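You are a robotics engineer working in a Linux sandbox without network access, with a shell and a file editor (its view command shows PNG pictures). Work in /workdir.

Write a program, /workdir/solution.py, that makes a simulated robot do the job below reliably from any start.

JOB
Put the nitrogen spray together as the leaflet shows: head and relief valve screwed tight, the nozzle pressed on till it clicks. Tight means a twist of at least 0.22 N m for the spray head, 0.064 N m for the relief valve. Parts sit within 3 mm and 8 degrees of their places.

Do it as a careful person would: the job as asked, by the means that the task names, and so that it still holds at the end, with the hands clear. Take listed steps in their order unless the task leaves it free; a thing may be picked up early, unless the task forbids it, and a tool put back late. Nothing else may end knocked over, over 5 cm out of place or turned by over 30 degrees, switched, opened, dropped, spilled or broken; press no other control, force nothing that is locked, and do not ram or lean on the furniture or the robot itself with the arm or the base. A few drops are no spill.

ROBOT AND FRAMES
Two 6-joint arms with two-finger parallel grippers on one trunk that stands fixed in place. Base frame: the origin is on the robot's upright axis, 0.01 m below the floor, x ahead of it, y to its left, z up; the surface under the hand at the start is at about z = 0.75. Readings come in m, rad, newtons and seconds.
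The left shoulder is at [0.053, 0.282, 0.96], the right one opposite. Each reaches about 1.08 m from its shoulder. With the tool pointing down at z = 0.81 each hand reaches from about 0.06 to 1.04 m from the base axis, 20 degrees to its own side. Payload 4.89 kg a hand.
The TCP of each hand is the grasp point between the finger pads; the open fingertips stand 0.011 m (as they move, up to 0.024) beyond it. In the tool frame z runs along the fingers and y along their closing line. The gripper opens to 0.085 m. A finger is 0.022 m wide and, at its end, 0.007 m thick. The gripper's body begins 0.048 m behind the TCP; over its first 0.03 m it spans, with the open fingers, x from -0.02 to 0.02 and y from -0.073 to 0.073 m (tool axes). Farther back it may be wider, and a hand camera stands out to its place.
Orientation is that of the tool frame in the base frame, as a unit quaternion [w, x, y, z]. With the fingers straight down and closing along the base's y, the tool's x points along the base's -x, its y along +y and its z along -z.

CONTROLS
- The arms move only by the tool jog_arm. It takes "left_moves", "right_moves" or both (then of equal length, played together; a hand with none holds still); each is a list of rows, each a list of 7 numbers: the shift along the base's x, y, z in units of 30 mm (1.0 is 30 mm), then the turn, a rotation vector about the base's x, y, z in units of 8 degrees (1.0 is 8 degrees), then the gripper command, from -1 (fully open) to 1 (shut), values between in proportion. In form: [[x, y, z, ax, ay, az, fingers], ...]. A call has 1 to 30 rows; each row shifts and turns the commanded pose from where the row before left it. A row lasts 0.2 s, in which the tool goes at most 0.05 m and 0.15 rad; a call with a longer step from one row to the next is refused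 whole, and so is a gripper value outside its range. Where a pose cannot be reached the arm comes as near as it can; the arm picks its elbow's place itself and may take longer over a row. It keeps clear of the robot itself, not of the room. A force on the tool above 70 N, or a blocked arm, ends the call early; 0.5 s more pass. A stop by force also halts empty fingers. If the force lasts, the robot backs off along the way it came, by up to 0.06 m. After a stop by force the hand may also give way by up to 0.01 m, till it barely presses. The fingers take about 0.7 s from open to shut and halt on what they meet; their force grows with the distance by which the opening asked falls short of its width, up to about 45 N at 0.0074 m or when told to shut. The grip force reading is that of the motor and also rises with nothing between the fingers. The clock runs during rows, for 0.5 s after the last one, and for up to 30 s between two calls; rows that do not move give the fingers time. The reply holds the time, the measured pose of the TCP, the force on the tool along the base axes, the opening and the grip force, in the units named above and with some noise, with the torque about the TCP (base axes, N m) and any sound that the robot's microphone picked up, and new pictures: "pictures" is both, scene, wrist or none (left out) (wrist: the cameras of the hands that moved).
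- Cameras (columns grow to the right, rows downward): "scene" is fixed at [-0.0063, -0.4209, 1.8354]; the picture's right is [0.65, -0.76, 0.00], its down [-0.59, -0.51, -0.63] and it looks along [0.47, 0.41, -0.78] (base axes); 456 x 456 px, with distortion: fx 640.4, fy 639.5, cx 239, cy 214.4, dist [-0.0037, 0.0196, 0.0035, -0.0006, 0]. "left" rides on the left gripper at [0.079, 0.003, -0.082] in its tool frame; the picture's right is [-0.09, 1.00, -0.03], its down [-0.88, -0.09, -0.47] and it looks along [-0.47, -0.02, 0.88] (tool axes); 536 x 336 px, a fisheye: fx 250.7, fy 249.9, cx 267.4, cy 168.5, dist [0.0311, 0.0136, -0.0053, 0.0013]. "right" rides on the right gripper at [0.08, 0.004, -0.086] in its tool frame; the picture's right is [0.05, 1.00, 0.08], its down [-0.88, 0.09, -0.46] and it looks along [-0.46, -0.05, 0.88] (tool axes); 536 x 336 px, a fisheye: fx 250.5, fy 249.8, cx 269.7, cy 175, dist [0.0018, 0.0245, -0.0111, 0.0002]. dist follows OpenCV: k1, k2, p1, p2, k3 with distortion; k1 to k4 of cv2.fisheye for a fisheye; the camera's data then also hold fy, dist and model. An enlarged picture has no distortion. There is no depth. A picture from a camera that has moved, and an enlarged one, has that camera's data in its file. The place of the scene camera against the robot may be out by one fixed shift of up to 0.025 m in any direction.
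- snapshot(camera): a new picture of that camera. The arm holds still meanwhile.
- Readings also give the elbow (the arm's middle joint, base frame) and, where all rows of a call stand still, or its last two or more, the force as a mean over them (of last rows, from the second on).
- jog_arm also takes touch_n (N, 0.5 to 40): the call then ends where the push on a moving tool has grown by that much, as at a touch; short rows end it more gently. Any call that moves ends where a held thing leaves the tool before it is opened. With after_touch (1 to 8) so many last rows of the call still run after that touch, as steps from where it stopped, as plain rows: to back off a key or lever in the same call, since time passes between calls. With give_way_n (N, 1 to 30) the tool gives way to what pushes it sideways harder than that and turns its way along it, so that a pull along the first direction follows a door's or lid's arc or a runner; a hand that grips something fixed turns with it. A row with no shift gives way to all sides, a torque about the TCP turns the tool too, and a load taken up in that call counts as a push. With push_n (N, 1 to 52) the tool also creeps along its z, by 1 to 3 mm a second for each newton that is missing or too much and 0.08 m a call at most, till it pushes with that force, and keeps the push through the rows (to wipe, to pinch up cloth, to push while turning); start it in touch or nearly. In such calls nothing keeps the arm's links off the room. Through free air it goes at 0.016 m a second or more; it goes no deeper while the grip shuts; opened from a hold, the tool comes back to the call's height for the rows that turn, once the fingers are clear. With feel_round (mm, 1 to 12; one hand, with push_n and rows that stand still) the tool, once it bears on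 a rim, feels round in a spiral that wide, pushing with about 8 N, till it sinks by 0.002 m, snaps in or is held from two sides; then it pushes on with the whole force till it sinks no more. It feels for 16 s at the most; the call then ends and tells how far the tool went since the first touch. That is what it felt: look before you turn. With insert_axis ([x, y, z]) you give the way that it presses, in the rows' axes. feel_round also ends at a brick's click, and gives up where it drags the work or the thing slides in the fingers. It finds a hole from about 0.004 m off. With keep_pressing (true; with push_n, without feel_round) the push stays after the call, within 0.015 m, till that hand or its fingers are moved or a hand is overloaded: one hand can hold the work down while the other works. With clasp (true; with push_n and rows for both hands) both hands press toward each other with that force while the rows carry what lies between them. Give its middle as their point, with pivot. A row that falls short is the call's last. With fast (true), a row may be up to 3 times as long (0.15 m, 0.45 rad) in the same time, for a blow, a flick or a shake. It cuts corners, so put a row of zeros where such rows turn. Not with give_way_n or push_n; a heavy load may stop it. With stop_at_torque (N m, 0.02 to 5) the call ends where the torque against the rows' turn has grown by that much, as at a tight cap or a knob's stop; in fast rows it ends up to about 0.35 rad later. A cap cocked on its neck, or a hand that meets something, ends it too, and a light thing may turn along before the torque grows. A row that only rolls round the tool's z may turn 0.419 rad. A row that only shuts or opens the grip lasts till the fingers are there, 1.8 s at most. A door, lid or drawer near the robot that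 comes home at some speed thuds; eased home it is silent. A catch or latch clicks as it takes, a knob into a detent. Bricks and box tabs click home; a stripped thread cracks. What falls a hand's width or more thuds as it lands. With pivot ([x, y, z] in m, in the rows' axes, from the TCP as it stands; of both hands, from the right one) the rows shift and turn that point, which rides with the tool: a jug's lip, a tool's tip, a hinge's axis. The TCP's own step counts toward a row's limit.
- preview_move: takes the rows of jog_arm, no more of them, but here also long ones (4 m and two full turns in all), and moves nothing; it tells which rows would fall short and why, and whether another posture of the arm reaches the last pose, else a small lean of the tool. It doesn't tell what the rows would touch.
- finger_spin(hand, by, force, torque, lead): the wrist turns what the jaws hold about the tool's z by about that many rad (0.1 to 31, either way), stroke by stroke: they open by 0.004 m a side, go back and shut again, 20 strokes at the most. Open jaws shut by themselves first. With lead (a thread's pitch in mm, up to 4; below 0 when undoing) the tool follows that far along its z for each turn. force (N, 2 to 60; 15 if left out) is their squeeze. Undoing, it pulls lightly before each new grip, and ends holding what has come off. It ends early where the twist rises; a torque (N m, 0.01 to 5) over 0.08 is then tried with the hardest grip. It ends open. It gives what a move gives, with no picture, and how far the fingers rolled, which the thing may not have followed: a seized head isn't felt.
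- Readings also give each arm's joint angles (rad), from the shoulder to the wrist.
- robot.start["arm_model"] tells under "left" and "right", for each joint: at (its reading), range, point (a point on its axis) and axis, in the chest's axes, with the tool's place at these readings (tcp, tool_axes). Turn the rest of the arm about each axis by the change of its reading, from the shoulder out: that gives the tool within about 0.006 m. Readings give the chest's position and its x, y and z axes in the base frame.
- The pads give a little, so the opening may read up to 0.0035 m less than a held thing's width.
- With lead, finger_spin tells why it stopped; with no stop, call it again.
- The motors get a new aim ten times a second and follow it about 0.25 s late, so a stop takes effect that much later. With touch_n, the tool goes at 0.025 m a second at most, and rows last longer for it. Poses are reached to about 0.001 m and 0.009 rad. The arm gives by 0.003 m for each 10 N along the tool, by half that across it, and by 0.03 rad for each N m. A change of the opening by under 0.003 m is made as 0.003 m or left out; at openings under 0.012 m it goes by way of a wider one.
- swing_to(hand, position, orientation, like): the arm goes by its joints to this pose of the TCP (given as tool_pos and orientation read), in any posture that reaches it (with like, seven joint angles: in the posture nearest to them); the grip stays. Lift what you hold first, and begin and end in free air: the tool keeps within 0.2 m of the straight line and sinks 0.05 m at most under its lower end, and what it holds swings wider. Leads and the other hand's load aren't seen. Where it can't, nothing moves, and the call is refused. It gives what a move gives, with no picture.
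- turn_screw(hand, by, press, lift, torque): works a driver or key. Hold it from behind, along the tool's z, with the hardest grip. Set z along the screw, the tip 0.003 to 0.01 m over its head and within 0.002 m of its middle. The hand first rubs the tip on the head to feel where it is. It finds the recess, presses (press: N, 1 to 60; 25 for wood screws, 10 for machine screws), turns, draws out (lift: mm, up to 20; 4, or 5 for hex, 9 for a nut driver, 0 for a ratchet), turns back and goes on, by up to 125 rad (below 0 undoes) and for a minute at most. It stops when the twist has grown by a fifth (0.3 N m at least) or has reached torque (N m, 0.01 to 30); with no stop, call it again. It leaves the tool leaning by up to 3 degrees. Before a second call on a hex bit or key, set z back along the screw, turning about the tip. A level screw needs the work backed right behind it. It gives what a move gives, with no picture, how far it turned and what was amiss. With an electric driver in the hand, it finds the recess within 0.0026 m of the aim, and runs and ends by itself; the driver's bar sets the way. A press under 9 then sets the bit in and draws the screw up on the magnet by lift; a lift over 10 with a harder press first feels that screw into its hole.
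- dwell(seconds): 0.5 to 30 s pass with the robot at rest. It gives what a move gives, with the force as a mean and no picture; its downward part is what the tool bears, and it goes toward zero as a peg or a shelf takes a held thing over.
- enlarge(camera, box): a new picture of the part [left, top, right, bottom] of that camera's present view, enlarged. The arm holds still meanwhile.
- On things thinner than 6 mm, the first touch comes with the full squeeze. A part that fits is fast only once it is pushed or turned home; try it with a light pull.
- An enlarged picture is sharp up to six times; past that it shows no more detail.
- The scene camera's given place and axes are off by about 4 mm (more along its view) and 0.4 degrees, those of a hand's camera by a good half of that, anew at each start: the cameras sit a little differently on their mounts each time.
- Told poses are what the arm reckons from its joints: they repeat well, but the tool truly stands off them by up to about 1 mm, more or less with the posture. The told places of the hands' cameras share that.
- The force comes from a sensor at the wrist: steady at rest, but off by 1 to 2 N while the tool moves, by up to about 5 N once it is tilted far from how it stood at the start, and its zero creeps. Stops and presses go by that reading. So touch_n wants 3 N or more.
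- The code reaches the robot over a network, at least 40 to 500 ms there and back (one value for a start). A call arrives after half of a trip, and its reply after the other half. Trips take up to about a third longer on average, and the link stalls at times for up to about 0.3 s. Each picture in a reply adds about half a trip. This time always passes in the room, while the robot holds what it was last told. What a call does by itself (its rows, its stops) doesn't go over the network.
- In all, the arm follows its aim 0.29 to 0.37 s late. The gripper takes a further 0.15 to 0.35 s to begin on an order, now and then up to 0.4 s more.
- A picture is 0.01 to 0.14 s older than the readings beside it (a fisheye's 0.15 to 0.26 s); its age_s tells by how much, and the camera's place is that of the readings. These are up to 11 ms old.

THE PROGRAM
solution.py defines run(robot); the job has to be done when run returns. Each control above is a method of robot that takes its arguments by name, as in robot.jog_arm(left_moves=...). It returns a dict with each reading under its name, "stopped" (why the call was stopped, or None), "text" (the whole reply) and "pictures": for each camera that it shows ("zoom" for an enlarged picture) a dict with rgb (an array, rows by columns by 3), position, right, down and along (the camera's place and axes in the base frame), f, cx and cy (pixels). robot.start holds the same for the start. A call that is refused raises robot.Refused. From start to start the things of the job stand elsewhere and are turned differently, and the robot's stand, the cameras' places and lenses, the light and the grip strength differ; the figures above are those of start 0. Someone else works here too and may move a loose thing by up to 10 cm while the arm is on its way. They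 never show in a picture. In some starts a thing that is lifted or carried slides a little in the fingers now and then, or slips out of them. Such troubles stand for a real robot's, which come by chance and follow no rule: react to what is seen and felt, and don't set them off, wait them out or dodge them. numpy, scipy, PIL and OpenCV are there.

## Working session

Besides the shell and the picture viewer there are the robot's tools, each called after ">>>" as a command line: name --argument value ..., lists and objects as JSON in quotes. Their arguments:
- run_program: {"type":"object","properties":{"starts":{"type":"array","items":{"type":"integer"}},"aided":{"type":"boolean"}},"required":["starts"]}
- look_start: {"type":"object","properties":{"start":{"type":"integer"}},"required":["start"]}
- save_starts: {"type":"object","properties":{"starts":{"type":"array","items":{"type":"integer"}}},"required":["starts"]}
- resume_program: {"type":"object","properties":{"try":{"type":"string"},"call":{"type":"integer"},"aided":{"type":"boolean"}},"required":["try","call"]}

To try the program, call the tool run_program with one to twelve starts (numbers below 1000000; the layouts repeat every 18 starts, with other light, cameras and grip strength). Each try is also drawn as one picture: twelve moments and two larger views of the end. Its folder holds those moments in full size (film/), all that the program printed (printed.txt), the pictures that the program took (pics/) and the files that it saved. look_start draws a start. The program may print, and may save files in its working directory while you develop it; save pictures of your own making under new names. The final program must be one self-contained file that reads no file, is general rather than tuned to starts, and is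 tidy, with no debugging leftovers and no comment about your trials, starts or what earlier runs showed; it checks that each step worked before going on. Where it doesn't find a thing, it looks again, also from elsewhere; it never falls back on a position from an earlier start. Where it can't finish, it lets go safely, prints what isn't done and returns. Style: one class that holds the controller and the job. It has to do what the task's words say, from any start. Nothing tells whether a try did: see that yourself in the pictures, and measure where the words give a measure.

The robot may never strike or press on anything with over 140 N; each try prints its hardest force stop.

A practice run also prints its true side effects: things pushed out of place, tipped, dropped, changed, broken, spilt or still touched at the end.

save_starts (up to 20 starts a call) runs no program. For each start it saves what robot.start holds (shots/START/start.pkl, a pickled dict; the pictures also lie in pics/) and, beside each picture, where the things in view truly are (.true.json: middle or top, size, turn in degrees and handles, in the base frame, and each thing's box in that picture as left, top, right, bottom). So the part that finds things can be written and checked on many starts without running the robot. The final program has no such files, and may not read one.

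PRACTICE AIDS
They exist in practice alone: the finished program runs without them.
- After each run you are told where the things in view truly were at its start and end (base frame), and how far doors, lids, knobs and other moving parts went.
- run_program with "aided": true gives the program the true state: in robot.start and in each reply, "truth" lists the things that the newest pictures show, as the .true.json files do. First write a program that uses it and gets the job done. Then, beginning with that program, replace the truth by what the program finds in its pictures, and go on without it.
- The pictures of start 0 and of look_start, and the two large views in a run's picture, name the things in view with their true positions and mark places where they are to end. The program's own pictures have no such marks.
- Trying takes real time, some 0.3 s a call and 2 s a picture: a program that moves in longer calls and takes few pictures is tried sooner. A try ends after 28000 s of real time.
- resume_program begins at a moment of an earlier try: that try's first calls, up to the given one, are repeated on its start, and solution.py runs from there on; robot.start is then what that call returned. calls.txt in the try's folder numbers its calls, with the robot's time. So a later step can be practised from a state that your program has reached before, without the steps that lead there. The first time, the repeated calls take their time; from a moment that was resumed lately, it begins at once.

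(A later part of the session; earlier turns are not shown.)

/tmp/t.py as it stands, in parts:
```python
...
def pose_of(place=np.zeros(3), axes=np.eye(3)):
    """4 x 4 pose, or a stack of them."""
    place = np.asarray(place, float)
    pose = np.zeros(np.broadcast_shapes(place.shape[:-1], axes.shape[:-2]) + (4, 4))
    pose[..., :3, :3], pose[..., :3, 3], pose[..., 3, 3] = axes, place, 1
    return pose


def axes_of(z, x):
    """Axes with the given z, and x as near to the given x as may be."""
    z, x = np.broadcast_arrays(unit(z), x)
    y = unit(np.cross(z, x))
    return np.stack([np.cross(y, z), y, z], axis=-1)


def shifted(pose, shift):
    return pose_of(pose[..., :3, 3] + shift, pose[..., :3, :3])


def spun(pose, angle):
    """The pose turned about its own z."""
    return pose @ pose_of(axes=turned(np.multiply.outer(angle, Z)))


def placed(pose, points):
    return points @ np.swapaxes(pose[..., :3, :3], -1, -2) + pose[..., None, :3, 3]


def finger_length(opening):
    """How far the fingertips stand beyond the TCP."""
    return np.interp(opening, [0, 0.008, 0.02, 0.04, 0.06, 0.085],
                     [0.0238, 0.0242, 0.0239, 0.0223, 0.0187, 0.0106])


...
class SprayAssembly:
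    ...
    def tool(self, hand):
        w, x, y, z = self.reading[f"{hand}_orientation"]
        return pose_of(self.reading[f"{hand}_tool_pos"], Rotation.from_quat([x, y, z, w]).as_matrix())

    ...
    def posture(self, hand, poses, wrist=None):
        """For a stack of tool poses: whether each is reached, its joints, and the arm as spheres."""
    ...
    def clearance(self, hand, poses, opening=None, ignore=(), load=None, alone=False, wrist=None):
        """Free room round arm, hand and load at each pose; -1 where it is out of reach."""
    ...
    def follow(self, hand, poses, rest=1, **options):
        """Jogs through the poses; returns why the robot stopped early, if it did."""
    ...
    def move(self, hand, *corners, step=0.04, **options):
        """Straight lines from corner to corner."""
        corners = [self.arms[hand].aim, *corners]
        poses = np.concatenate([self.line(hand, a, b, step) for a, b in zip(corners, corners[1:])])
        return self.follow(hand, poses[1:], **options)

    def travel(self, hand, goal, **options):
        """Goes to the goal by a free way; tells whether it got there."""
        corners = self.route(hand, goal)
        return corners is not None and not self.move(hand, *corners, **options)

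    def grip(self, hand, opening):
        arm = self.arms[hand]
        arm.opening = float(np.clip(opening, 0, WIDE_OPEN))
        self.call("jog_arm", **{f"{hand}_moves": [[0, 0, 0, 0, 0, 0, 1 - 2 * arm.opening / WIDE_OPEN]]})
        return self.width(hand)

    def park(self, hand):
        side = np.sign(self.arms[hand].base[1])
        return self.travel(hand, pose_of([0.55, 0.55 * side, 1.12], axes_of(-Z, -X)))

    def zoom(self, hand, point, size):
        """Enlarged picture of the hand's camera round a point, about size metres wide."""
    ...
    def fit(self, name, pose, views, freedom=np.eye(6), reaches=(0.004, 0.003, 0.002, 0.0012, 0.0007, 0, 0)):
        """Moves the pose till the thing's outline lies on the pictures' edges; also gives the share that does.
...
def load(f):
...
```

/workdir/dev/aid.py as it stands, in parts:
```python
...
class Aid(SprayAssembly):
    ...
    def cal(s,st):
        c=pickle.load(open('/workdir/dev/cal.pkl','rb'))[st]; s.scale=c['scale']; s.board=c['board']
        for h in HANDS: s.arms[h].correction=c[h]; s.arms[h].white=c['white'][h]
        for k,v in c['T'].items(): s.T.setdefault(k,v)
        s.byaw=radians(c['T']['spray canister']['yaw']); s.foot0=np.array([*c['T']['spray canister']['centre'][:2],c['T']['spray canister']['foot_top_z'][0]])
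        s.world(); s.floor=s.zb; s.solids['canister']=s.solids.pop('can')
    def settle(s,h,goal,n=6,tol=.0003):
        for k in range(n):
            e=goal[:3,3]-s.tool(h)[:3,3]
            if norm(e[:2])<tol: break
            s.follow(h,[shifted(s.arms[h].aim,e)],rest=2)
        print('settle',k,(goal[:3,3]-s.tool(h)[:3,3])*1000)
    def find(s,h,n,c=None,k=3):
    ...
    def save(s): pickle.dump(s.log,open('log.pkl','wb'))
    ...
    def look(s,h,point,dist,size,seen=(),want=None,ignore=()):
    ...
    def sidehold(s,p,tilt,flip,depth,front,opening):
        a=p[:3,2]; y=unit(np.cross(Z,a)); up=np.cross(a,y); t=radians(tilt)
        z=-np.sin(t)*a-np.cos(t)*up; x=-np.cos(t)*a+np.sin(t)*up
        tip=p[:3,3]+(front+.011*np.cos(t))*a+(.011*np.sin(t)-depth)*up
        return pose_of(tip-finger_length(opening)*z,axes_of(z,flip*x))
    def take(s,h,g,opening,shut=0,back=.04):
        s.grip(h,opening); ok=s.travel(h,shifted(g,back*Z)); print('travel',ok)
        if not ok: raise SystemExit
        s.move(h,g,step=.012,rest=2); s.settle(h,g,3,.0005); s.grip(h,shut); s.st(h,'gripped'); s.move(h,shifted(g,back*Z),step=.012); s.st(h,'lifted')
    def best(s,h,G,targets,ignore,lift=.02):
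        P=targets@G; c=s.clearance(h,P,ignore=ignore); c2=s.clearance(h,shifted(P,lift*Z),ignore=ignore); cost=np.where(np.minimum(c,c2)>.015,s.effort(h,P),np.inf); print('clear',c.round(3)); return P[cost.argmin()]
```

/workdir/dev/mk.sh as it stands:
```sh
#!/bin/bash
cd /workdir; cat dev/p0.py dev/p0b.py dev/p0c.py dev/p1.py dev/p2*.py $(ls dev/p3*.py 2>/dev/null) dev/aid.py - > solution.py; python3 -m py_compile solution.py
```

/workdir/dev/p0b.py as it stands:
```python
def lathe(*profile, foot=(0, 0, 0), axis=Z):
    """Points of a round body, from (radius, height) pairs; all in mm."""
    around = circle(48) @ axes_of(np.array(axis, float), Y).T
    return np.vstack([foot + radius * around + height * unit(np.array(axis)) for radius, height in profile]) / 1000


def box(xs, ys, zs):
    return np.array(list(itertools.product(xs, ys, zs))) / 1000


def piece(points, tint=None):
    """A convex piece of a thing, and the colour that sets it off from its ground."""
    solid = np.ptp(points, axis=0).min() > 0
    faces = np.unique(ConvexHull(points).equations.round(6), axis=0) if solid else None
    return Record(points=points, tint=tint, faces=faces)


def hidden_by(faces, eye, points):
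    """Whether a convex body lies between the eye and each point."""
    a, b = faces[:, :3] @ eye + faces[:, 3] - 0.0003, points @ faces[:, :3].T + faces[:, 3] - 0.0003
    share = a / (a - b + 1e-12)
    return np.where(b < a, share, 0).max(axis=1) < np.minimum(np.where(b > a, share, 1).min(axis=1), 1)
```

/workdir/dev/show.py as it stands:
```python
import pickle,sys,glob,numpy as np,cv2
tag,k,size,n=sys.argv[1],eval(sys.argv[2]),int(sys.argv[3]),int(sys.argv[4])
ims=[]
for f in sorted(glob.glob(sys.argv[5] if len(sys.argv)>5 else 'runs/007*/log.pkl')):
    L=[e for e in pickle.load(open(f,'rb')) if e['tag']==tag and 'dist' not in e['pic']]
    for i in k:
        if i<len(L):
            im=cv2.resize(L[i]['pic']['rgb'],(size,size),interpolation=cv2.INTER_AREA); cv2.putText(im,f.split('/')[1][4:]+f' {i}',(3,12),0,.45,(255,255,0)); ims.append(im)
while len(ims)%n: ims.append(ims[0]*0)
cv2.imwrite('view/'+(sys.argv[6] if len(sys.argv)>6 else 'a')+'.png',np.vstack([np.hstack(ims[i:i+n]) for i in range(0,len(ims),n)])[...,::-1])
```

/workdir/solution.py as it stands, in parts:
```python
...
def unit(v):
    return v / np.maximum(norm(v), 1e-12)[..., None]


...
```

View /workdir/view/a.png

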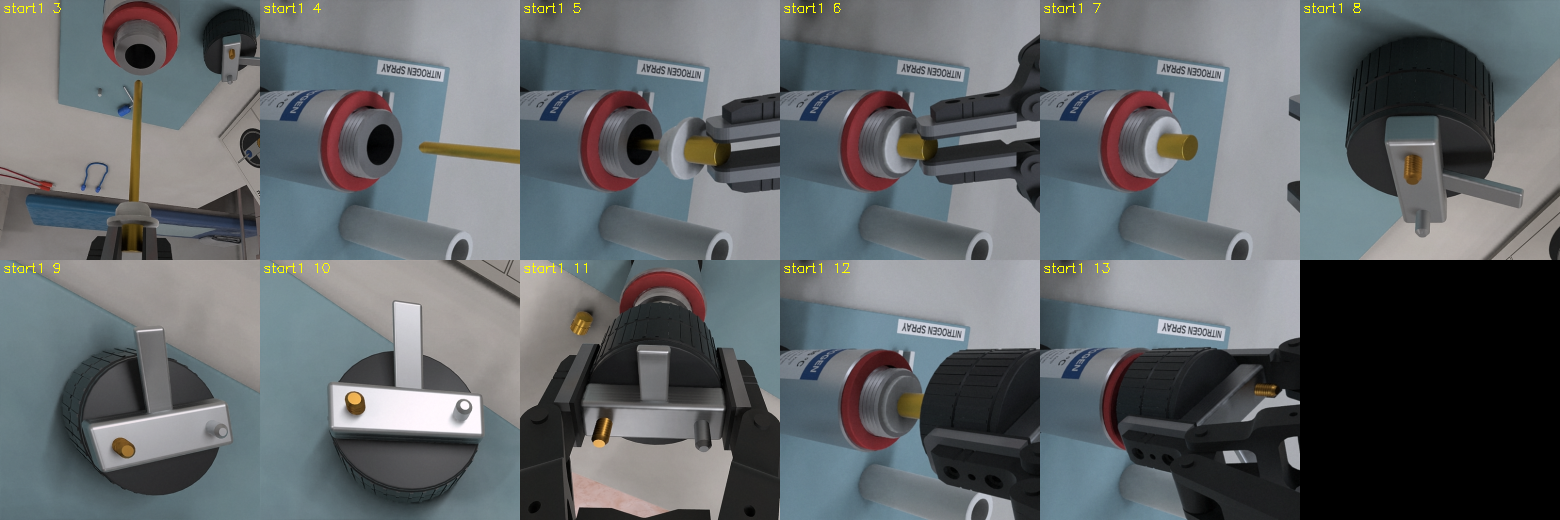

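>>> resume_program --try "009_start1" --call 138 --aided true

```text
start 1: the program ran to its end; ended at 288 s after 18 calls; force stops 0; side effects: cryo can tipped; cryo seal was dropped, not set down; picture: runs/010_start1/film.png
truly, at the start (base frame, m): sealing ring middle [0.61, 0.147, 0.751], turned -96.0 degrees; dip tube middle [0.711, 0.182, 0.75], turned -170.0 degrees; spray head middle [0.738, -0.026, 0.767], turned -54.0 degrees; relief valve middle [0.516, 0.036, 0.742], turned 8.0 degrees; spray nozzle middle [0.661, -0.179, 0.745], turned 153.0 degrees; spray canister middle [0.624, 0.007, 0.798], turned -87.0 degrees; blue lead middle [0.681, -0.508, 0.736]; nitrogen spray board middle [0.662, 0.009, 0.785], turned -87.0 degrees; black lead middle [0.644, 0.521, 0.736]
truly, at the end (base frame, m): sealing ring middle [0.502, -0.045, 0.761], turned -88.0 degrees; spray head middle [0.474, -0.055, 0.764], turned -68.0 degrees; relief valve middle [0.516, 0.036, 0.742], turned 8.0 degrees; spray nozzle middle [0.661, -0.179, 0.745], turned 153.0 degrees; spray canister middle [0.545, -0.026, 0.767], turned -65.0 degrees; nitrogen spray board middle [0.662, 0.009, 0.785], turned -87.0 degrees; nitrogen spray leaflet middle [0.915, -0.002, 0.862], turned -79.0 degrees; blue lead middle [0.681, -0.508, 0.736]
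 0.02, -0.02] w 0.0528 40.9
 t 237.7 [0.6218 0.0078 0.8776] yaw -20.6 err [0. 0. 0.] F [-0.6, 3.2, 6.5] T [-0.07, 0.01, 0.01] w 0.0528 40.8
 t 252.4 [0.6212 0.0074 0.8779] yaw -51.3 err [-0.6 -0.4  0.3] F [0.7, 2.0, 7.1] T [0.07, 0.17, -0.01] w 0.0528 40.5
 t 255.0 [0.6217 0.0067 0.8776] yaw -81.8 err [ 0.5 -0.7 -0.3] F [1.0, 2.7, 6.4] T [-0.12, 0.0, 0.0] w 0.0528 40.5
 t 257.6 [0.622  0.0062 0.8775] yaw -112.4 err [ 0.3 -0.5 -0.1] F [2.2, 1.4, 6.0] T [-0.15, 0.0, 0.0] w 0.0528 40.7
 t 260.2 [0.622  0.0053 0.8776] yaw -142.8 err [ 0.  -0.9  0.1] F [2.2, 0.9, 7.5] T [-0.11, 0.01, 0.02] w 0.0528 40.2
{'name': 'spray head', 'centre': [0.618, 0.002, 0.875], 'size': [0.053, 0.063, 0.053], 'yaw': 127.0, 'tilt': 1, 'foot_top_z': [0.848, 0.903]} {'name': 'spray canister', 'centre': [0.622, 0.006, 0.798], 'size': [0.064, 0.064, 0.115], 'yaw': -90.0, 'tilt': 1, 'foot_top_z': [0.74, 0.856]}
STOP the grip shut on nothing
TEXT ['heard: thud', 'fingers rolled: 3.665', 'strokes: 2', 'stopped: the grip shut on nothing']
 t 282.7 [0.6217 0.0044 0.8759] yaw -172.9 err [-0.3 -1.8 -1.6] F [0.3, 0.1, 0.1] T [-0.03, 0.05, 0.0] w 0.0 28.5
{'name': 'spray head', 'centre': [0.474, -0.055, 0.764], 'size': [0.053, 0.063, 0.053], 'yaw': -68.0, 'tilt': 96, 'foot_top_z': [0.725, 0.804]} {'name': 'spray canister', 'centre': [0.545, -0.026, 0.767], 'size': [0.064, 0.064, 0.115], 'yaw': -65.0, 'tilt': 96, 'foot_top_z': [0.725, 0.81]}
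STOP the jaws are shut, and hold nothing
TEXT ['fingers rolled: 0.0', 'strokes: 0', 'stopped: the jaws are shut, and hold nothing']
 t 285.2 [0.6217 0.0044 0.8759] yaw -172.9 err [-0.3 -1.8 -1.6] F [0.2, 0.0, 0.3] T [-0.02, 0.03, 0.0] w 0.0 28.7
{'name': 'spray head', 'centre': [0.474, -0.055, 0.764], 'size': [0.053, 0.063, 0.053], 'yaw': -68.0, 'tilt': 96, 'foot_top_z': [0.725, 0.804]} {'name': 'spray canister', 'centre': [0.545, -0.026, 0.767], 'size': [0.064, 0.064, 0.115], 'yaw': -65.0, 'tilt': 96, 'foot_top_z': [0.725, 0.81]}
STOP the jaws are shut, and hold nothing
TEXT ['fingers rolled: 0.0', 'strokes: 0', 'stopped: the jaws are shut, and hold nothing']
 t 287.8 [0.6217 0.0044 0.8759] yaw -172.9 err [-0.3 -1.8 -1.6] F [0.1, 0.2, 0.2] T [-0.05, 0.0, -0.01] w 0.0 28.9
{'name': 'spray head', 'centre': [0.474, -0.055, 0.764], 'size': [0.053, 0.063, 0.053], 'yaw': -68.0, 'tilt': 96, 'foot_top_z': [0.725, 0.804]} {'name': 'spray canister', 'centre': [0.545, -0.026, 0.767], 'size': [0.064, 0.064, 0.115], 'yaw': -65.0, 'tilt': 96, 'foot_top_z': [0.725, 0.81]}
```

View /workdir/runs/010_start1/film.png

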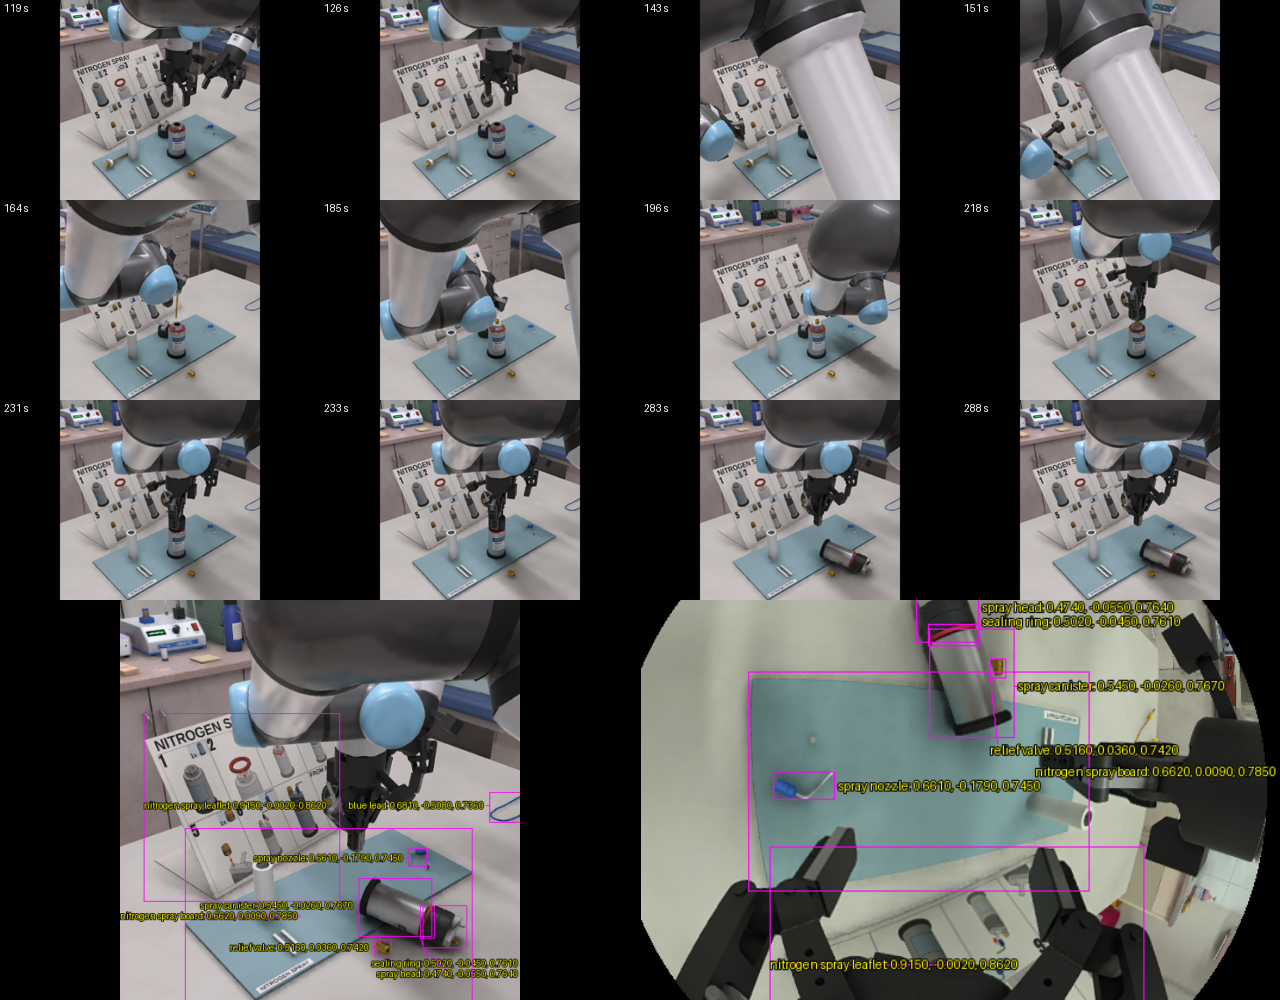

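```bash
cd /workdir; head -3 runs/010_start1/printed.txt; ls runs/010_start1 runs/010_start1/film; tail -18 runs/010_start1/calls.txt
```

```text
[0.442, 0.6, 0.0, 1.48, 2.086, 1.578, -2.073]
 t 235.7 [0.6216 0.0081 0.8777] yaw 5.8 err [ 0.2  0.1 -0.1] F [-1.7, 1.9, 7.2] T [-0.09, 0.02, -0.02] w 0.0528 40.9
 t 237.7 [0.6218 0.0078 0.8776] yaw -20.6 err [0. 0. 0.] F [-0.6, 3.2, 6.5] T [-0.07, 0.01, 0.01] w 0.0528 40.8
runs/010_start1:
calls.txt
film
film.png
log.pkl
pics
printed.txt
solution.py

runs/010_start1/film:
00_119s.png
01_126s.png
02_143s.png
03_151s.png
04_164s.png
05_185s.png
06_196s.png
07_218s.png
08_231s.png
09_233s.png
10_283s.png
11_288s.png
139 232.6 s dwell
140 232.8 s snapshot
141 233.0 s snapshot
142 235.7 s jog_arm
143 237.7 s jog_arm
144 244.5 s jog_arm
145 251.4 s jog_arm
146 252.4 s jog_arm
147 255.0 s jog_arm
148 257.6 s jog_arm
149 260.2 s jog_arm
150 260.3 s enlarge
151 282.7 s finger_spin
152 282.8 s enlarge
153 285.2 s finger_spin
154 285.4 s enlarge
155 287.8 s finger_spin
156 287.9 s enlarge
```

```bash
cd /workdir; python3 -c "
import pickle; d=pickle.load(open('shots/1/start.pkl','rb')); print(d['arm_model']['left']['range'])"
cat >> dev/aid.py <<'E'
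    def roll(s,h): return s.posture(h,s.arms[h].aim[None])[1][0,6]*np.sign(s.arms[h].offset)
    def tr(s,*ns):
        for n in ns:
            t=[v for k,v in s.T.items() if n in k][0]; print('   ',n,t['centre'],t['yaw'],t['tilt'],t['foot_top_z'],end='')
        print()
E
dev/mk.sh <<'E'
def run(robot):
    s=Aid(robot,1); s.cal(1); h='left'; k=s.scale
    try:
        for j in range(3):
            s.grip(h,.085); a=s.arms[h].aim; print('roll',s.roll(h))
            s.move(h,spun(a,-pi*int((s.roll(h)+2.9)/pi)),rest=3)
            s.grip(h,0); s.st(h,'regrip')
            for i in range(3):
                st=s.move(h,spun(s.arms[h].aim,radians(60)),step=.03,rest=3,push_n=8,stop_at_torque=.3); s.st(h)
                if st: break
            s.zoom('right',s.top,.12); s.tr('head','canister')
            if st: break
    finally: s.save()
E
```

```text
[[-2.96706, 2.96706], [-1.65806, 1.95477], [0.0, 0.0], [0.03491, 2.86234], [-1.15192, 4.76475], [-2.96706, 2.96706], [-3.05433, 3.05433]]
```

>>> resume_program --try "009_start1" --call 138 --aided true

```text
start 1: the program ran to its end; ended at 297 s after 24 calls; force stops 0; side effects: cryo head is still touched; picture: runs/011_start1/film.png
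truly, at the start (base frame, m): sealing ring middle [0.61, 0.147, 0.751], turned -96.0 degrees; dip tube middle [0.711, 0.182, 0.75], turned -170.0 degrees; spray head middle [0.738, -0.026, 0.767], turned -54.0 degrees; relief valve middle [0.516, 0.036, 0.742], turned 8.0 degrees; spray nozzle middle [0.661, -0.179, 0.745], turned 153.0 degrees; spray canister middle [0.624, 0.007, 0.798], turned -87.0 degrees; blue lead middle [0.681, -0.508, 0.736]; nitrogen spray board middle [0.662, 0.009, 0.785], turned -87.0 degrees; black lead middle [0.644, 0.521, 0.736]
truly, at the end (base frame, m): sealing ring middle [0.622, 0.009, 0.842], turned -15.0 degrees; spray head middle [0.618, 0.005, 0.872], turned 126.0 degrees; relief valve middle [0.516, 0.036, 0.742], turned 8.0 degrees; spray nozzle middle [0.661, -0.179, 0.745], turned 153.0 degrees; spray canister middle [0.622, 0.008, 0.798], turned -93.0 degrees; nitrogen spray board middle [0.662, 0.009, 0.785], turned -87.0 degrees; nitrogen spray leaflet middle [0.915, -0.002, 0.862], turned -79.0 degrees; blue lead middle [0.681, -0.508, 0.736]
roll 2.072770271857669
regrip t 243.2 [0.6216 0.0079 0.8779] yaw -144.3 err [0.1 0.  0.1] F [1.1, 0.5, 0.0] T [-0.06, 0.16, -0.01] w 0.0528 40.2
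 t 246.8 [0.6218 0.0084 0.8775] yaw 155.9 err [ 0.3  0.5 -0.3] F [-2.3, 1.8, 8.5] T [-0.02, 0.07, 0.0] w 0.0528 40.5
 t 250.4 [0.6229 0.0079 0.8772] yaw 96.1 err [ 1.4  0.  -0.6] F [-0.2, 1.4, 8.0] T [-0.19, 0.15, -0.02] w 0.0528 40.3
 t 254.0 [0.623  0.0077 0.8768] yaw 36.3 err [ 1.5 -0.2 -1. ] F [1.2, -0.3, 8.0] T [0.03, 0.12, 0.0] w 0.0528 40.8
    head [0.619, 0.005, 0.875] 126.0 0 [0.848, 0.901]    canister [0.623, 0.007, 0.798] -91.0 0 [0.741, 0.856]
roll 2.0727702718576677
regrip t 264.7 [0.6221 0.0074 0.8729] yaw -144.0 err [ 0.1 -0.3  0.2] F [0.1, 0.0, 0.3] T [-0.06, -0.05, -0.01] w 0.0528 40.2
 t 268.3 [0.6223 0.0075 0.8723] yaw 156.0 err [ 0.3 -0.2 -0.4] F [0.1, -0.7, 7.4] T [0.02, -0.19, 0.01] w 0.0528 40.4
 t 271.9 [0.6228 0.0079 0.8719] yaw 96.3 err [ 0.8  0.2 -0.8] F [0.9, -0.4, 7.8] T [-0.2, -0.09, 0.01] w 0.0528 40.6
 t 275.5 [0.6233 0.0076 0.8716] yaw 36.1 err [ 1.3 -0.1 -1.1] F [0.9, -0.3, 8.0] T [-0.35, 0.04, 0.02] w 0.0528 40.8
    head [0.627, 0.01, 0.873] -54.0 0 [0.847, 0.9]    canister [0.623, 0.007, 0.798] -93.0 0 [0.741, 0.855]
roll 2.069879221630086
regrip t 286.2 [0.6222 0.0079 0.868 ] yaw -143.9 err [ 0.3 -0.3  0.3] F [0.6, -0.8, 0.0] T [0.04, 0.05, 0.0] w 0.0528 40.2
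 t 289.8 [0.6223 0.0075 0.8673] yaw 156.2 err [ 0.4 -0.7 -0.4] F [0.6, -0.1, 8.2] T [-0.19, -0.08, 0.03] w 0.0528 40.5
 t 293.4 [0.6222 0.0074 0.8669] yaw 96.6 err [ 0.3 -0.8 -0.8] F [1.2, -0.2, 8.2] T [-0.27, 0.12, 0.02] w 0.0528 41.0
 t 297.0 [0.6224 0.0075 0.8665] yaw 36.5 err [ 0.5 -0.7 -1.2] F [0.7, -0.2, 8.7] T [-0.16, -0.04, 0.03] w 0.0528 40.6
    head [0.618, 0.005, 0.872] 126.0 0 [0.846, 0.899]    canister [0.622, 0.008, 0.798] -93.0 0 [0.741, 0.855]
```

```bash
cd /workdir; dev/mk.sh <<'E'
def run(robot):
    s=Aid(robot,1); s.cal(1); h='left'; k=s.scale
    try:
        for j in range(4):
            a=s.tool(h); s.grip(h,.085); s.arms[h].aim=s.tool(h); s.st(h,'open')
            a=pose_of([*s.top[:2],a[2,3]],axes_of(-Z,a[:3,0]))
            s.move(h,spun(a,-pi*int((s.roll(h)+2.9)/pi)),rest=3)
            s.grip(h,0); s.st(h,'regrip')
            for i in range(6):
                st=s.move(h,spun(s.arms[h].aim,radians(30)),step=.02,rest=3,push_n=16,stop_at_torque=.15); s.st(h)
                if st: break
            s.zoom('right',s.top,.12); s.tr('head','canister')
            if st: break
        for i in range(8):
            st=s.move(h,spun(s.arms[h].aim,radians(3)),step=.005,rest=3,push_n=16); s.st(h)
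            if abs(s.reading['left_wrist_torque'][2])>.36: break
        s.zoom('right',s.top,.12); s.tr('head','canister')
    finally: s.save()
E
```

```text
(no output)
```

>>> resume_program --try "011_start1" --call 162 --aided true

```text
start 1: the program ran to its end; ended at 342 s after 21 calls; force stops 0; side effects: cryo head is still touched; picture: runs/012_start1/film.png
truly, at the start (base frame, m): sealing ring middle [0.61, 0.147, 0.751], turned -96.0 degrees; dip tube middle [0.711, 0.182, 0.75], turned -170.0 degrees; spray head middle [0.738, -0.026, 0.767], turned -54.0 degrees; relief valve middle [0.516, 0.036, 0.742], turned 8.0 degrees; spray nozzle middle [0.661, -0.179, 0.745], turned 153.0 degrees; spray canister middle [0.624, 0.007, 0.798], turned -87.0 degrees; blue lead middle [0.681, -0.508, 0.736]; nitrogen spray board middle [0.662, 0.009, 0.785], turned -87.0 degrees; black lead middle [0.644, 0.521, 0.736]
truly, at the end (base frame, m): sealing ring middle [0.623, 0.007, 0.842], turned -36.0 degrees; spray head middle [0.625, 0.011, 0.871], turned -32.0 degrees; relief valve middle [0.516, 0.036, 0.742], turned 8.0 degrees; spray nozzle middle [0.661, -0.179, 0.745], turned 153.0 degrees; spray canister middle [0.623, 0.007, 0.798], turned -114.0 degrees; nitrogen spray board middle [0.662, 0.009, 0.785], turned -87.0 degrees; nitrogen spray leaflet middle [0.915, -0.002, 0.862], turned -79.0 degrees; blue lead middle [0.681, -0.508, 0.736]
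open t 300.8 [0.6222 0.0074 0.8665] yaw 36.5 err [0. 0. 0.] F [0.5, 0.3, 1.0] T [-0.05, 0.06, 0.01] w 0.0852 0.0
regrip t 309.5 [0.6222 0.0078 0.8625] yaw -143.9 err [ 0.3 -0.4  0.2] F [1.3, -0.4, 0.6] T [0.01, 0.15, -0.02] w 0.0528 40.7
 t 312.5 [0.6226 0.0077 0.8622] yaw -173.5 err [ 0.7 -0.5 -0.1] F [-1.4, 0.2, 16.3] T [0.03, 0.14, 0.01] w 0.0528 40.5
 t 315.5 [0.6226 0.0076 0.862 ] yaw 156.5 err [ 0.7 -0.6 -0.3] F [-0.7, -0.4, 16.7] T [0.07, 0.2, 0.03] w 0.0528 40.5
 t 318.5 [0.6226 0.0076 0.8619] yaw 126.6 err [ 0.7 -0.6 -0.4] F [-0.1, -0.3, 14.9] T [0.02, 0.22, 0.01] w 0.0528 40.8
 t 321.5 [0.6226 0.0077 0.8616] yaw 96.6 err [ 0.7 -0.5 -0.7] F [-0.9, -0.3, 17.2] T [0.06, 0.17, 0.02] w 0.0528 40.3
STOP stopped in row 6 (left hand): the torque grew by the amount asked; the commanded pose is now the measured one
 t 323.4 [0.6227 0.0078 0.8616] yaw 81.0 err [0. 0. 0.] F [1.0, 1.0, 2.0] T [-0.08, 0.03, -0.07] w 0.0528 40.1
    head [0.623, 0.013, 0.871] -9.0 0 [0.845, 0.898]    canister [0.623, 0.008, 0.798] -92.0 0 [0.741, 0.855]
 t 325.8 [0.6232 0.0077 0.8615] yaw 78.4 err [ 0.5 -0.1 -0.1] F [1.0, 2.3, 16.8] T [0.08, 0.2, 0.2] w 0.0528 40.9
 t 328.0 [0.6234 0.0074 0.8615] yaw 75.7 err [ 0.7 -0.4 -0.1] F [0.1, 0.1, 17.3] T [0.08, 0.24, 0.31] w 0.0528 40.7
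 t 330.2 [0.6231 0.0072 0.8615] yaw 72.8 err [ 0.4 -0.6 -0.1] F [0.2, 0.1, 14.9] T [0.04, 0.19, 0.28] w 0.0528 40.4
 t 332.4 [0.623  0.0069 0.8615] yaw 69.5 err [ 0.3 -0.9 -0.1] F [-3.9, 0.7, 18.5] T [0.03, 0.21, 0.25] w 0.0528 40.4
 t 334.6 [0.6229 0.0073 0.8615] yaw 66.4 err [ 0.2 -0.5 -0.1] F [-1.9, 1.9, 15.5] T [0.1, 0.19, 0.19] w 0.0528 40.8
 t 336.8 [0.6232 0.0072 0.8615] yaw 63.5 err [ 0.5 -0.6 -0.1] F [0.0, -0.1, 15.1] T [0.07, 0.17, 0.27] w 0.0528 40.4
 t 339.0 [0.623  0.0069 0.8614] yaw 60.4 err [ 0.3 -0.9 -0.2] F [-3.2, 0.0, 18.1] T [0.11, 0.3, 0.25] w 0.0528 40.0
 t 341.2 [0.6228 0.0073 0.8614] yaw 57.4 err [ 0.1 -0.5 -0.2] F [-3.4, 0.8, 15.7] T [0.07, 0.2, 0.16] w 0.0528 40.7
    head [0.625, 0.011, 0.871] -32.0 0 [0.845, 0.898]    canister [0.623, 0.007, 0.798] -114.0 0 [0.74, 0.855]
```

```bash
cd /workdir; cat runs/012_start1/printed.txt | head -20
```

```text
open t 300.8 [0.6222 0.0074 0.8665] yaw 36.5 err [0. 0. 0.] F [0.5, 0.3, 1.0] T [-0.05, 0.06, 0.01] w 0.0852 0.0
regrip t 309.5 [0.6222 0.0078 0.8625] yaw -143.9 err [ 0.3 -0.4  0.2] F [1.3, -0.4, 0.6] T [0.01, 0.15, -0.02] w 0.0528 40.7
 t 312.5 [0.6226 0.0077 0.8622] yaw -173.5 err [ 0.7 -0.5 -0.1] F [-1.4, 0.2, 16.3] T [0.03, 0.14, 0.01] w 0.0528 40.5
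 t 315.5 [0.6226 0.0076 0.862 ] yaw 156.5 err [ 0.7 -0.6 -0.3] F [-0.7, -0.4, 16.7] T [0.07, 0.2, 0.03] w 0.0528 40.5
 t 318.5 [0.6226 0.0076 0.8619] yaw 126.6 err [ 0.7 -0.6 -0.4] F [-0.1, -0.3, 14.9] T [0.02, 0.22, 0.01] w 0.0528 40.8
 t 321.5 [0.6226 0.0077 0.8616] yaw 96.6 err [ 0.7 -0.5 -0.7] F [-0.9, -0.3, 17.2] T [0.06, 0.17, 0.02] w 0.0528 40.3
STOP stopped in row 6 (left hand): the torque grew by the amount asked; the commanded pose is now the measured one
 t 323.4 [0.6227 0.0078 0.8616] yaw 81.0 err [0. 0. 0.] F [1.0, 1.0, 2.0] T [-0.08, 0.03, -0.07] w 0.0528 40.1
    head [0.623, 0.013, 0.871] -9.0 0 [0.845, 0.898]    canister [0.623, 0.008, 0.798] -92.0 0 [0.741, 0.855]
 t 325.8 [0.6232 0.0077 0.8615] yaw 78.4 err [ 0.5 -0.1 -0.1] F [1.0, 2.3, 16.8] T [0.08, 0.2, 0.2] w 0.0528 40.9
 t 328.0 [0.6234 0.0074 0.8615] yaw 75.7 err [ 0.7 -0.4 -0.1] F [0.1, 0.1, 17.3] T [0.08, 0.24, 0.31] w 0.0528 40.7
 t 330.2 [0.6231 0.0072 0.8615] yaw 72.8 err [ 0.4 -0.6 -0.1] F [0.2, 0.1, 14.9] T [0.04, 0.19, 0.28] w 0.0528 40.4
 t 332.4 [0.623  0.0069 0.8615] yaw 69.5 err [ 0.3 -0.9 -0.1] F [-3.9, 0.7, 18.5] T [0.03, 0.21, 0.25] w 0.0528 40.4
 t 334.6 [0.6229 0.0073 0.8615] yaw 66.4 err [ 0.2 -0.5 -0.1] F [-1.9, 1.9, 15.5] T [0.1, 0.19, 0.19] w 0.0528 40.8
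 t 336.8 [0.6232 0.0072 0.8615] yaw 63.5 err [ 0.5 -0.6 -0.1] F [0.0, -0.1, 15.1] T [0.07, 0.17, 0.27] w 0.0528 40.4
 t 339.0 [0.623  0.0069 0.8614] yaw 60.4 err [ 0.3 -0.9 -0.2] F [-3.2, 0.0, 18.1] T [0.11, 0.3, 0.25] w 0.0528 40.0
 t 341.2 [0.6228 0.0073 0.8614] yaw 57.4 err [ 0.1 -0.5 -0.2] F [-3.4, 0.8, 15.7] T [0.07, 0.2, 0.16] w 0.0528 40.7
    head [0.625, 0.011, 0.871] -32.0 0 [0.845, 0.898]    canister [0.623, 0.007, 0.798] -114.0 0 [0.74, 0.855]
```

```bash
cd /workdir; tail -21 runs/012_start1/calls.txt | tr '\n' ';'; dev/mk.sh <<'E'
def run(robot):
    s=Aid(robot,1); s.cal(1); h='left'; k=s.scale
    try:
        a=s.tool(h); s.grip(h,.085); s.arms[h].aim=s.tool(h); s.st(h,'open')
        a=pose_of([*s.top[:2],.845+.034*k+finger_length(.049)],axes_of(-Z,a[:3,0]))
        s.move(h,a,rest=3)
        s.grip(h,0); s.st(h,'regrip')
        s.follow(h,[s.arms[h].aim],rest=5,push_n=35); s.st(h)
        for i in range(12):
            st=s.move(h,spun(s.arms[h].aim,radians(1.5)),step=.003,rest=3,push_n=35); s.st(h)
        s.zoom('right',s.top,.12); s.tr('head','canister')
    finally: s.save()
E
```

```text
163 298.4 s dwell;164 298.6 s snapshot;165 298.9 s snapshot;166 300.8 s jog_arm;167 307.1 s jog_arm;168 309.5 s jog_arm;169 312.5 s jog_arm;170 315.5 s jog_arm;171 318.5 s jog_arm;172 321.5 s jog_arm;173 323.4 s jog_arm;174 323.5 s enlarge;175 325.8 s jog_arm;176 328.0 s jog_arm;177 330.2 s jog_arm;178 332.4 s jog_arm;179 334.6 s jog_arm;180 336.8 s jog_arm;181 339.0 s jog_arm;182 341.2 s jog_arm;183 341.4 s enlarge;
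```

>>> resume_program --try "012_start1" --call 174 --aided true

```text
start 1: the program ran to its end; ended at 357 s after 20 calls; force stops 0; side effects: cryo head is still touched; picture: runs/013_start1/film.png
truly, at the start (base frame, m): sealing ring middle [0.61, 0.147, 0.751], turned -96.0 degrees; dip tube middle [0.711, 0.182, 0.75], turned -170.0 degrees; spray head middle [0.738, -0.026, 0.767], turned -54.0 degrees; relief valve middle [0.516, 0.036, 0.742], turned 8.0 degrees; spray nozzle middle [0.661, -0.179, 0.745], turned 153.0 degrees; spray canister middle [0.624, 0.007, 0.798], turned -87.0 degrees; blue lead middle [0.681, -0.508, 0.736]; nitrogen spray board middle [0.662, 0.009, 0.785], turned -87.0 degrees; black lead middle [0.644, 0.521, 0.736]
truly, at the end (base frame, m): sealing ring middle [0.625, 0.007, 0.842], turned -29.0 degrees; spray head middle [0.627, 0.012, 0.871], turned -25.0 degrees; relief valve middle [0.516, 0.036, 0.742], turned 8.0 degrees; spray nozzle middle [0.661, -0.179, 0.745], turned 153.0 degrees; spray canister middle [0.625, 0.007, 0.798], turned -105.0 degrees; nitrogen spray board middle [0.662, 0.009, 0.785], turned -87.0 degrees; nitrogen spray leaflet middle [0.915, -0.002, 0.862], turned -79.0 degrees; blue lead middle [0.681, -0.508, 0.736]
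open t 326.6 [0.6228 0.0077 0.8617] yaw 81.1 err [0. 0. 0.] F [0.2, 0.3, 0.6] T [-0.05, 0.01, -0.01] w 0.0852 0.0
regrip t 330.6 [0.6226 0.0078 0.8978] yaw 81.1 err [-0.4   -0.2   -0.112] F [0.2, 0.5, 0.4] T [-0.07, 0.02, -0.01] w 0.0512 39.8
 t 332.5 [0.623  0.0074 0.8976] yaw 81.2 err [ 0.    -0.6   -0.312] F [-5.7, 4.1, 34.8] T [0.1, 0.34, 0.02] w 0.0512 40.1
 t 334.6 [0.6231 0.0076 0.8974] yaw 80.2 err [ 0.1   -0.4   -0.512] F [-4.1, 2.5, 34.6] T [0.09, 0.23, 0.27] w 0.0512 40.0
 t 336.6 [0.6236 0.0076 0.8975] yaw 78.7 err [ 0.6   -0.4   -0.412] F [-4.6, 2.8, 36.6] T [-0.01, 0.22, 0.31] w 0.0512 40.2
 t 338.6 [0.6239 0.0077 0.8973] yaw 77.1 err [ 0.9   -0.3   -0.612] F [-3.6, 2.6, 34.1] T [-0.04, 0.24, 0.34] w 0.0512 40.1
 t 340.6 [0.6241 0.0075 0.8973] yaw 75.6 err [ 1.1   -0.5   -0.612] F [-2.3, 4.2, 34.4] T [-0.02, 0.26, 0.27] w 0.0512 40.0
 t 342.6 [0.6243 0.0075 0.8973] yaw 74.3 err [ 1.3   -0.5   -0.612] F [-1.7, 0.9, 34.1] T [0.0, 0.21, 0.28] w 0.0512 39.7
 t 344.6 [0.6242 0.0073 0.8972] yaw 72.8 err [ 1.2   -0.7   -0.712] F [-0.6, 2.6, 35.7] T [0.0, 0.2, 0.39] w 0.0512 40.0
 t 346.6 [0.6244 0.0074 0.8971] yaw 71.4 err [ 1.4   -0.6   -0.812] F [-1.6, 1.0, 34.0] T [-0.08, 0.22, 0.45] w 0.0512 39.9
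 t 348.6 [0.6244 0.0074 0.8971] yaw 69.9 err [ 1.4   -0.6   -0.812] F [-1.3, 0.7, 34.3] T [-0.04, 0.27, 0.47] w 0.0512 40.3
 t 350.6 [0.6243 0.0072 0.8971] yaw 68.5 err [ 1.3   -0.8   -0.812] F [-0.6, 2.2, 36.2] T [0.0, 0.27, 0.48] w 0.0512 39.8
 t 352.6 [0.6245 0.0072 0.8971] yaw 67.2 err [0. 0. 0.] F [-2.0, 0.3, 36.2] T [0.0, 0.25, 0.47] w 0.0512 40.4
 t 354.6 [0.6246 0.0072 0.8971] yaw 65.6 err [0.1 0.  0. ] F [-2.1, 0.4, 36.5] T [0.0, 0.24, 0.45] w 0.0512 40.4
 t 356.6 [0.6246 0.0072 0.8971] yaw 64.1 err [0.1 0.  0. ] F [-1.7, 0.0, 33.9] T [0.02, 0.23, 0.49] w 0.0512 40.4
    head [0.627, 0.012, 0.871] -25.0 0 [0.845, 0.898]    canister [0.625, 0.007, 0.798] -105.0 0 [0.74, 0.855]
```

```bash
cd /workdir; dev/mk.sh <<'E'
def run(robot):
    s=Aid(robot,1); s.cal(1); h='left'; k=s.scale
    try:
        s.grip(h,.085); s.arms[h].aim=s.tool(h); s.move(h,shifted(s.tool(h),.06*Z)); s.park('right')
        H=s.find(h,'head'); pickle.dump(H,open('/workdir/dev/H.pkl','wb'))
        p=s.find(h,'valve')
        for flip in (1,-1):
            g=s.sidehold(p,55,flip,.0078,.002,.017); c=s.clearance(h,g,.035,('valve',)); print(c)
            if c>0: break
        s.take(h,g,.035); G=inv(p)@g
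        s.move(h,shifted(g,.1*Z),rest=4)
        stud=placed(H,k*np.array([[-.018,0,.0543]]))[0]
        goal=s.best(h,G,spun(pose_of(stud+.008*Z),np.arange(24)*pi/12),('head',))
        s.travel(h,shifted(goal,.03*Z)); s.move(h,goal,rest=5)
        now=s.tool(h)@inv(G); v=s.zoom(h,now[:3,3],.06); q,sh=s.fit('valve',now,[v]); print('inhand',(q-now)[:3,3]*1000,q[:3,2],sh); s.tr('valve')
        s.look('right',stud,.22,.07,ignore=('head',),want=(0,-1,.6))
        s.settle(h,goal)
        s.move(h,shifted(goal,-.02*Z),step=.001,touch_n=3); s.st(h); print('depth',(s.tool(h)@inv(G))[:3,3]-stud); s.zoom('right',stud,.07); s.tr('valve')
        s.follow(h,[s.arms[h].aim],rest=2); s.grip(h,.03); s.move(h,shifted(s.tool(h),.05*Z)); s.zoom('right',stud,.07); s.tr('valve','head')
    finally: s.save()
E
```

```text
(no output)
```

>>> resume_program --try "013_start1" --call 194 --aided true

```text
start 1: the program ran to its end; ended at 390 s after 19 calls; force stops 0; side effects: none; picture: runs/014_start1/film.png
truly, at the start (base frame, m): sealing ring middle [0.61, 0.147, 0.751], turned -96.0 degrees; dip tube middle [0.711, 0.182, 0.75], turned -170.0 degrees; spray head middle [0.738, -0.026, 0.767], turned -54.0 degrees; relief valve middle [0.516, 0.036, 0.742], turned 8.0 degrees; spray nozzle middle [0.661, -0.179, 0.745], turned 153.0 degrees; spray canister middle [0.624, 0.007, 0.798], turned -87.0 degrees; blue lead middle [0.681, -0.508, 0.736]; nitrogen spray board middle [0.662, 0.009, 0.785], turned -87.0 degrees; black lead middle [0.644, 0.521, 0.736]
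truly, at the end (base frame, m): sealing ring middle [0.625, 0.007, 0.842], turned -29.0 degrees; spray head middle [0.627, 0.012, 0.871], turned -26.0 degrees; relief valve middle [0.516, 0.036, 0.742], turned 8.0 degrees; spray nozzle middle [0.661, -0.179, 0.745], turned 153.0 degrees; spray canister middle [0.625, 0.007, 0.798], turned -106.0 degrees; nitrogen spray board middle [0.662, 0.009, 0.785], turned -87.0 degrees; red plug middle [0.565, -0.629, 0.74], turned 164.0 degrees; red lead middle [0.466, -0.607, 0.736]; red plug middle [0.56, -0.67, 0.74], turned 125.0 degrees; blue plug middle [0.664, -0.614, 0.74], turned 44.0 degrees; blue lead middle [0.681, -0.508, 0.736]; blue plug middle [0.708, -0.612, 0.74], turned 34.0 degrees
found head [0.6249 0.0071 0.8444] [-0.0011  0.003   1.    ] 0.63 {'name': 'spray head', 'centre': [0.627, 0.012, 0.871], 'size': [0.053, 0.063, 0.053], 'yaw': -26.0, 'tilt': 0, 'foot_top_z': [0.845, 0.898]}
found valve [0.5062 0.0345 0.7416] [ 0.9863  0.1649 -0.0094] 0.71 {'name': 'relief valve', 'centre': [0.516, 0.036, 0.742], 'size': [0.017, 0.017, 0.021], 'yaw': 8.0, 'tilt': 92, 'foot_top_z': [0.733, 0.75]}
[-0.0304]
[-0.0304]
travel False
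```

```bash
cd /workdir; python3 dev/show.py "" "range(6,10)" 390 4 'runs/014*/log.pkl'
```

```text
Traceback (most recent call last):
  File "/workdir/dev/show.py", line 10, in <module>
    cv2.imwrite('view/'+(sys.argv[6] if len(sys.argv)>6 else 'a')+'.png',np.vstack([np.hstack(ims[i:i+n]) for i in range(0,len(ims),n)])[...,::-1])
                                                                         ~~~~~~~~~^^^^^^^^^^^^^^^^^^^^^^^^^^^^^^^^^^^^^^^^^^^^^^^^^^^^^^
ValueError: need at least one array to concatenate
```

View /workdir/view/a.png

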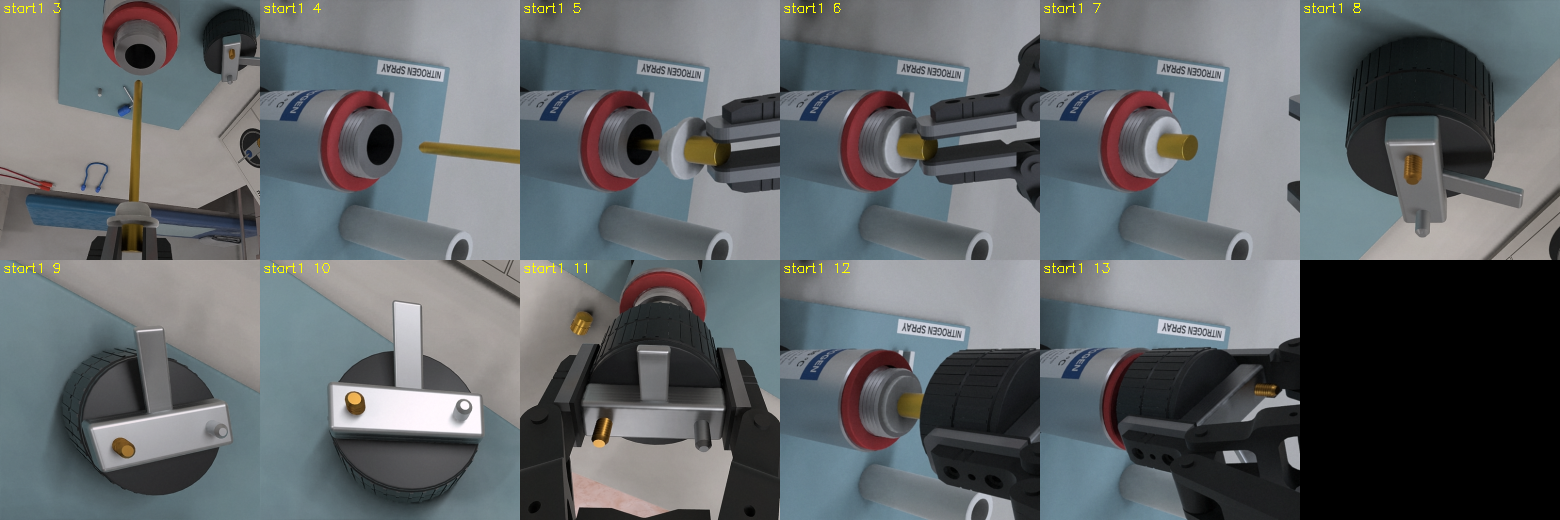

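```bash
cd /workdir; dev/mk.sh <<'E'
def run(robot):
    s=Aid(robot,1); s.cal(1); h='left'; k=s.scale
    try:
        s.grip(h,.085); s.arms[h].aim=s.tool(h); s.move(h,shifted(s.tool(h),.06*Z)); s.park('right')
        H=pickle.load(open('/workdir/dev/H.pkl','rb'))
        p=pose_of([0.5062,0.0345,0.7416],axes_of(np.array([ 0.9863 ,0.1649,-0.0094]),Z))
        g=s.sidehold(p,0,-1,.0075,.0,.017); s.take(h,g,.035); G=inv(p)@g
        p=pose_of([.74,.12,.7416+.008],axes_of(unit(np.array([-1,1,0])),Z)); s.travel(h,shifted(p@G,.03*Z)); s.move(h,p@G,step=.005); s.grip(h,.085); s.move(h,shifted(p@G,.05*Z))
        p=s.find(h,'valve',p[:3,3])
        for flip in (1,-1):
            g=s.sidehold(p,55,flip,.0078,.002,.017); c=s.clearance(h,g,.035,('valve',)); print(c)
            if c>0: break
        s.take(h,g,.035); G=inv(p)@g
        s.move(h,shifted(g,.1*Z),rest=4)
        stud=placed(H,k*np.array([[-.018,0,.0543]]))[0]
        goal=s.best(h,G,spun(pose_of(stud+.008*Z),np.arange(24)*pi/12),('head',))
        s.travel(h,shifted(goal,.03*Z)); s.move(h,goal,rest=5)
        now=s.tool(h)@inv(G); v=s.zoom(h,now[:3,3],.06); q,sh=s.fit('valve',now,[v]); print('inhand',(q-now)[:3,3]*1000,q[:3,2],sh); s.tr('valve')
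        s.look('right',stud,.22,.07,ignore=('head',),want=(0,-1,.6))
        s.settle(h,goal)
        s.move(h,shifted(goal,-.02*Z),step=.001,touch_n=3); s.st(h); print('depth',(s.tool(h)@inv(G))[:3,3]-stud); s.zoom('right',stud,.07); s.tr('valve')
        s.follow(h,[s.arms[h].aim],rest=2); s.grip(h,.03); s.move(h,shifted(s.tool(h),.05*Z)); s.zoom('right',stud,.07); s.tr('valve','head')
    finally: s.save()
E
sed -i 's/p=pose_of(\[.74,.12,.7416+.008\],axes_of(unit(np.array(\[-1,1,0\]))/p=pose_of([.66,.21,.7416+.008],axes_of(unit(np.array([-1,.2,0]))/' solution.py
```

```text
(no output)
```

>>> resume_program --try "013_start1" --call 194 --aided true

```text
start 1: the program ran to its end; ended at 370 s after 8 calls; force stops 1, the hardest at 117 N; side effects: cryo head is still touched; picture: runs/015_start1/film.png
truly, at the start (base frame, m): sealing ring middle [0.61, 0.147, 0.751], turned -96.0 degrees; dip tube middle [0.711, 0.182, 0.75], turned -170.0 degrees; spray head middle [0.738, -0.026, 0.767], turned -54.0 degrees; relief valve middle [0.516, 0.036, 0.742], turned 8.0 degrees; spray nozzle middle [0.661, -0.179, 0.745], turned 153.0 degrees; spray canister middle [0.624, 0.007, 0.798], turned -87.0 degrees; blue lead middle [0.681, -0.508, 0.736]; nitrogen spray board middle [0.662, 0.009, 0.785], turned -87.0 degrees; black lead middle [0.644, 0.521, 0.736]
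truly, at the end (base frame, m): sealing ring middle [0.577, 0.017, 0.846], turned -50.0 degrees; spray head middle [0.569, 0.025, 0.873], turned -47.0 degrees; relief valve middle [0.516, 0.036, 0.742], turned 8.0 degrees; spray nozzle middle [0.661, -0.179, 0.745], turned 153.0 degrees; spray canister middle [0.595, 0.009, 0.806], turned -124.0 degrees; nitrogen spray board middle [0.662, 0.009, 0.785], turned -87.0 degrees; nitrogen spray leaflet middle [0.915, -0.002, 0.862], turned -79.0 degrees; red plug middle [0.565, -0.629, 0.74], turned 164.0 degrees; red lead middle [0.466, -0.607, 0.736]; red plug middle [0.56, -0.67, 0.74], turned 125.0 degrees; blue plug middle [0.664, -0.614, 0.74], turned 44.0 degrees; blue lead middle [0.681, -0.508, 0.736]; blue plug middle [0.708, -0.612, 0.74], turned 34.0 degrees
STOP stopped in row 12 (left hand): the force on the tool passed its limit at 117 N (the readings are from after the stop); the commanded pose is now the measured one
TEXT ['stops so far: 1, the hardest at 117 N']
travel False
```

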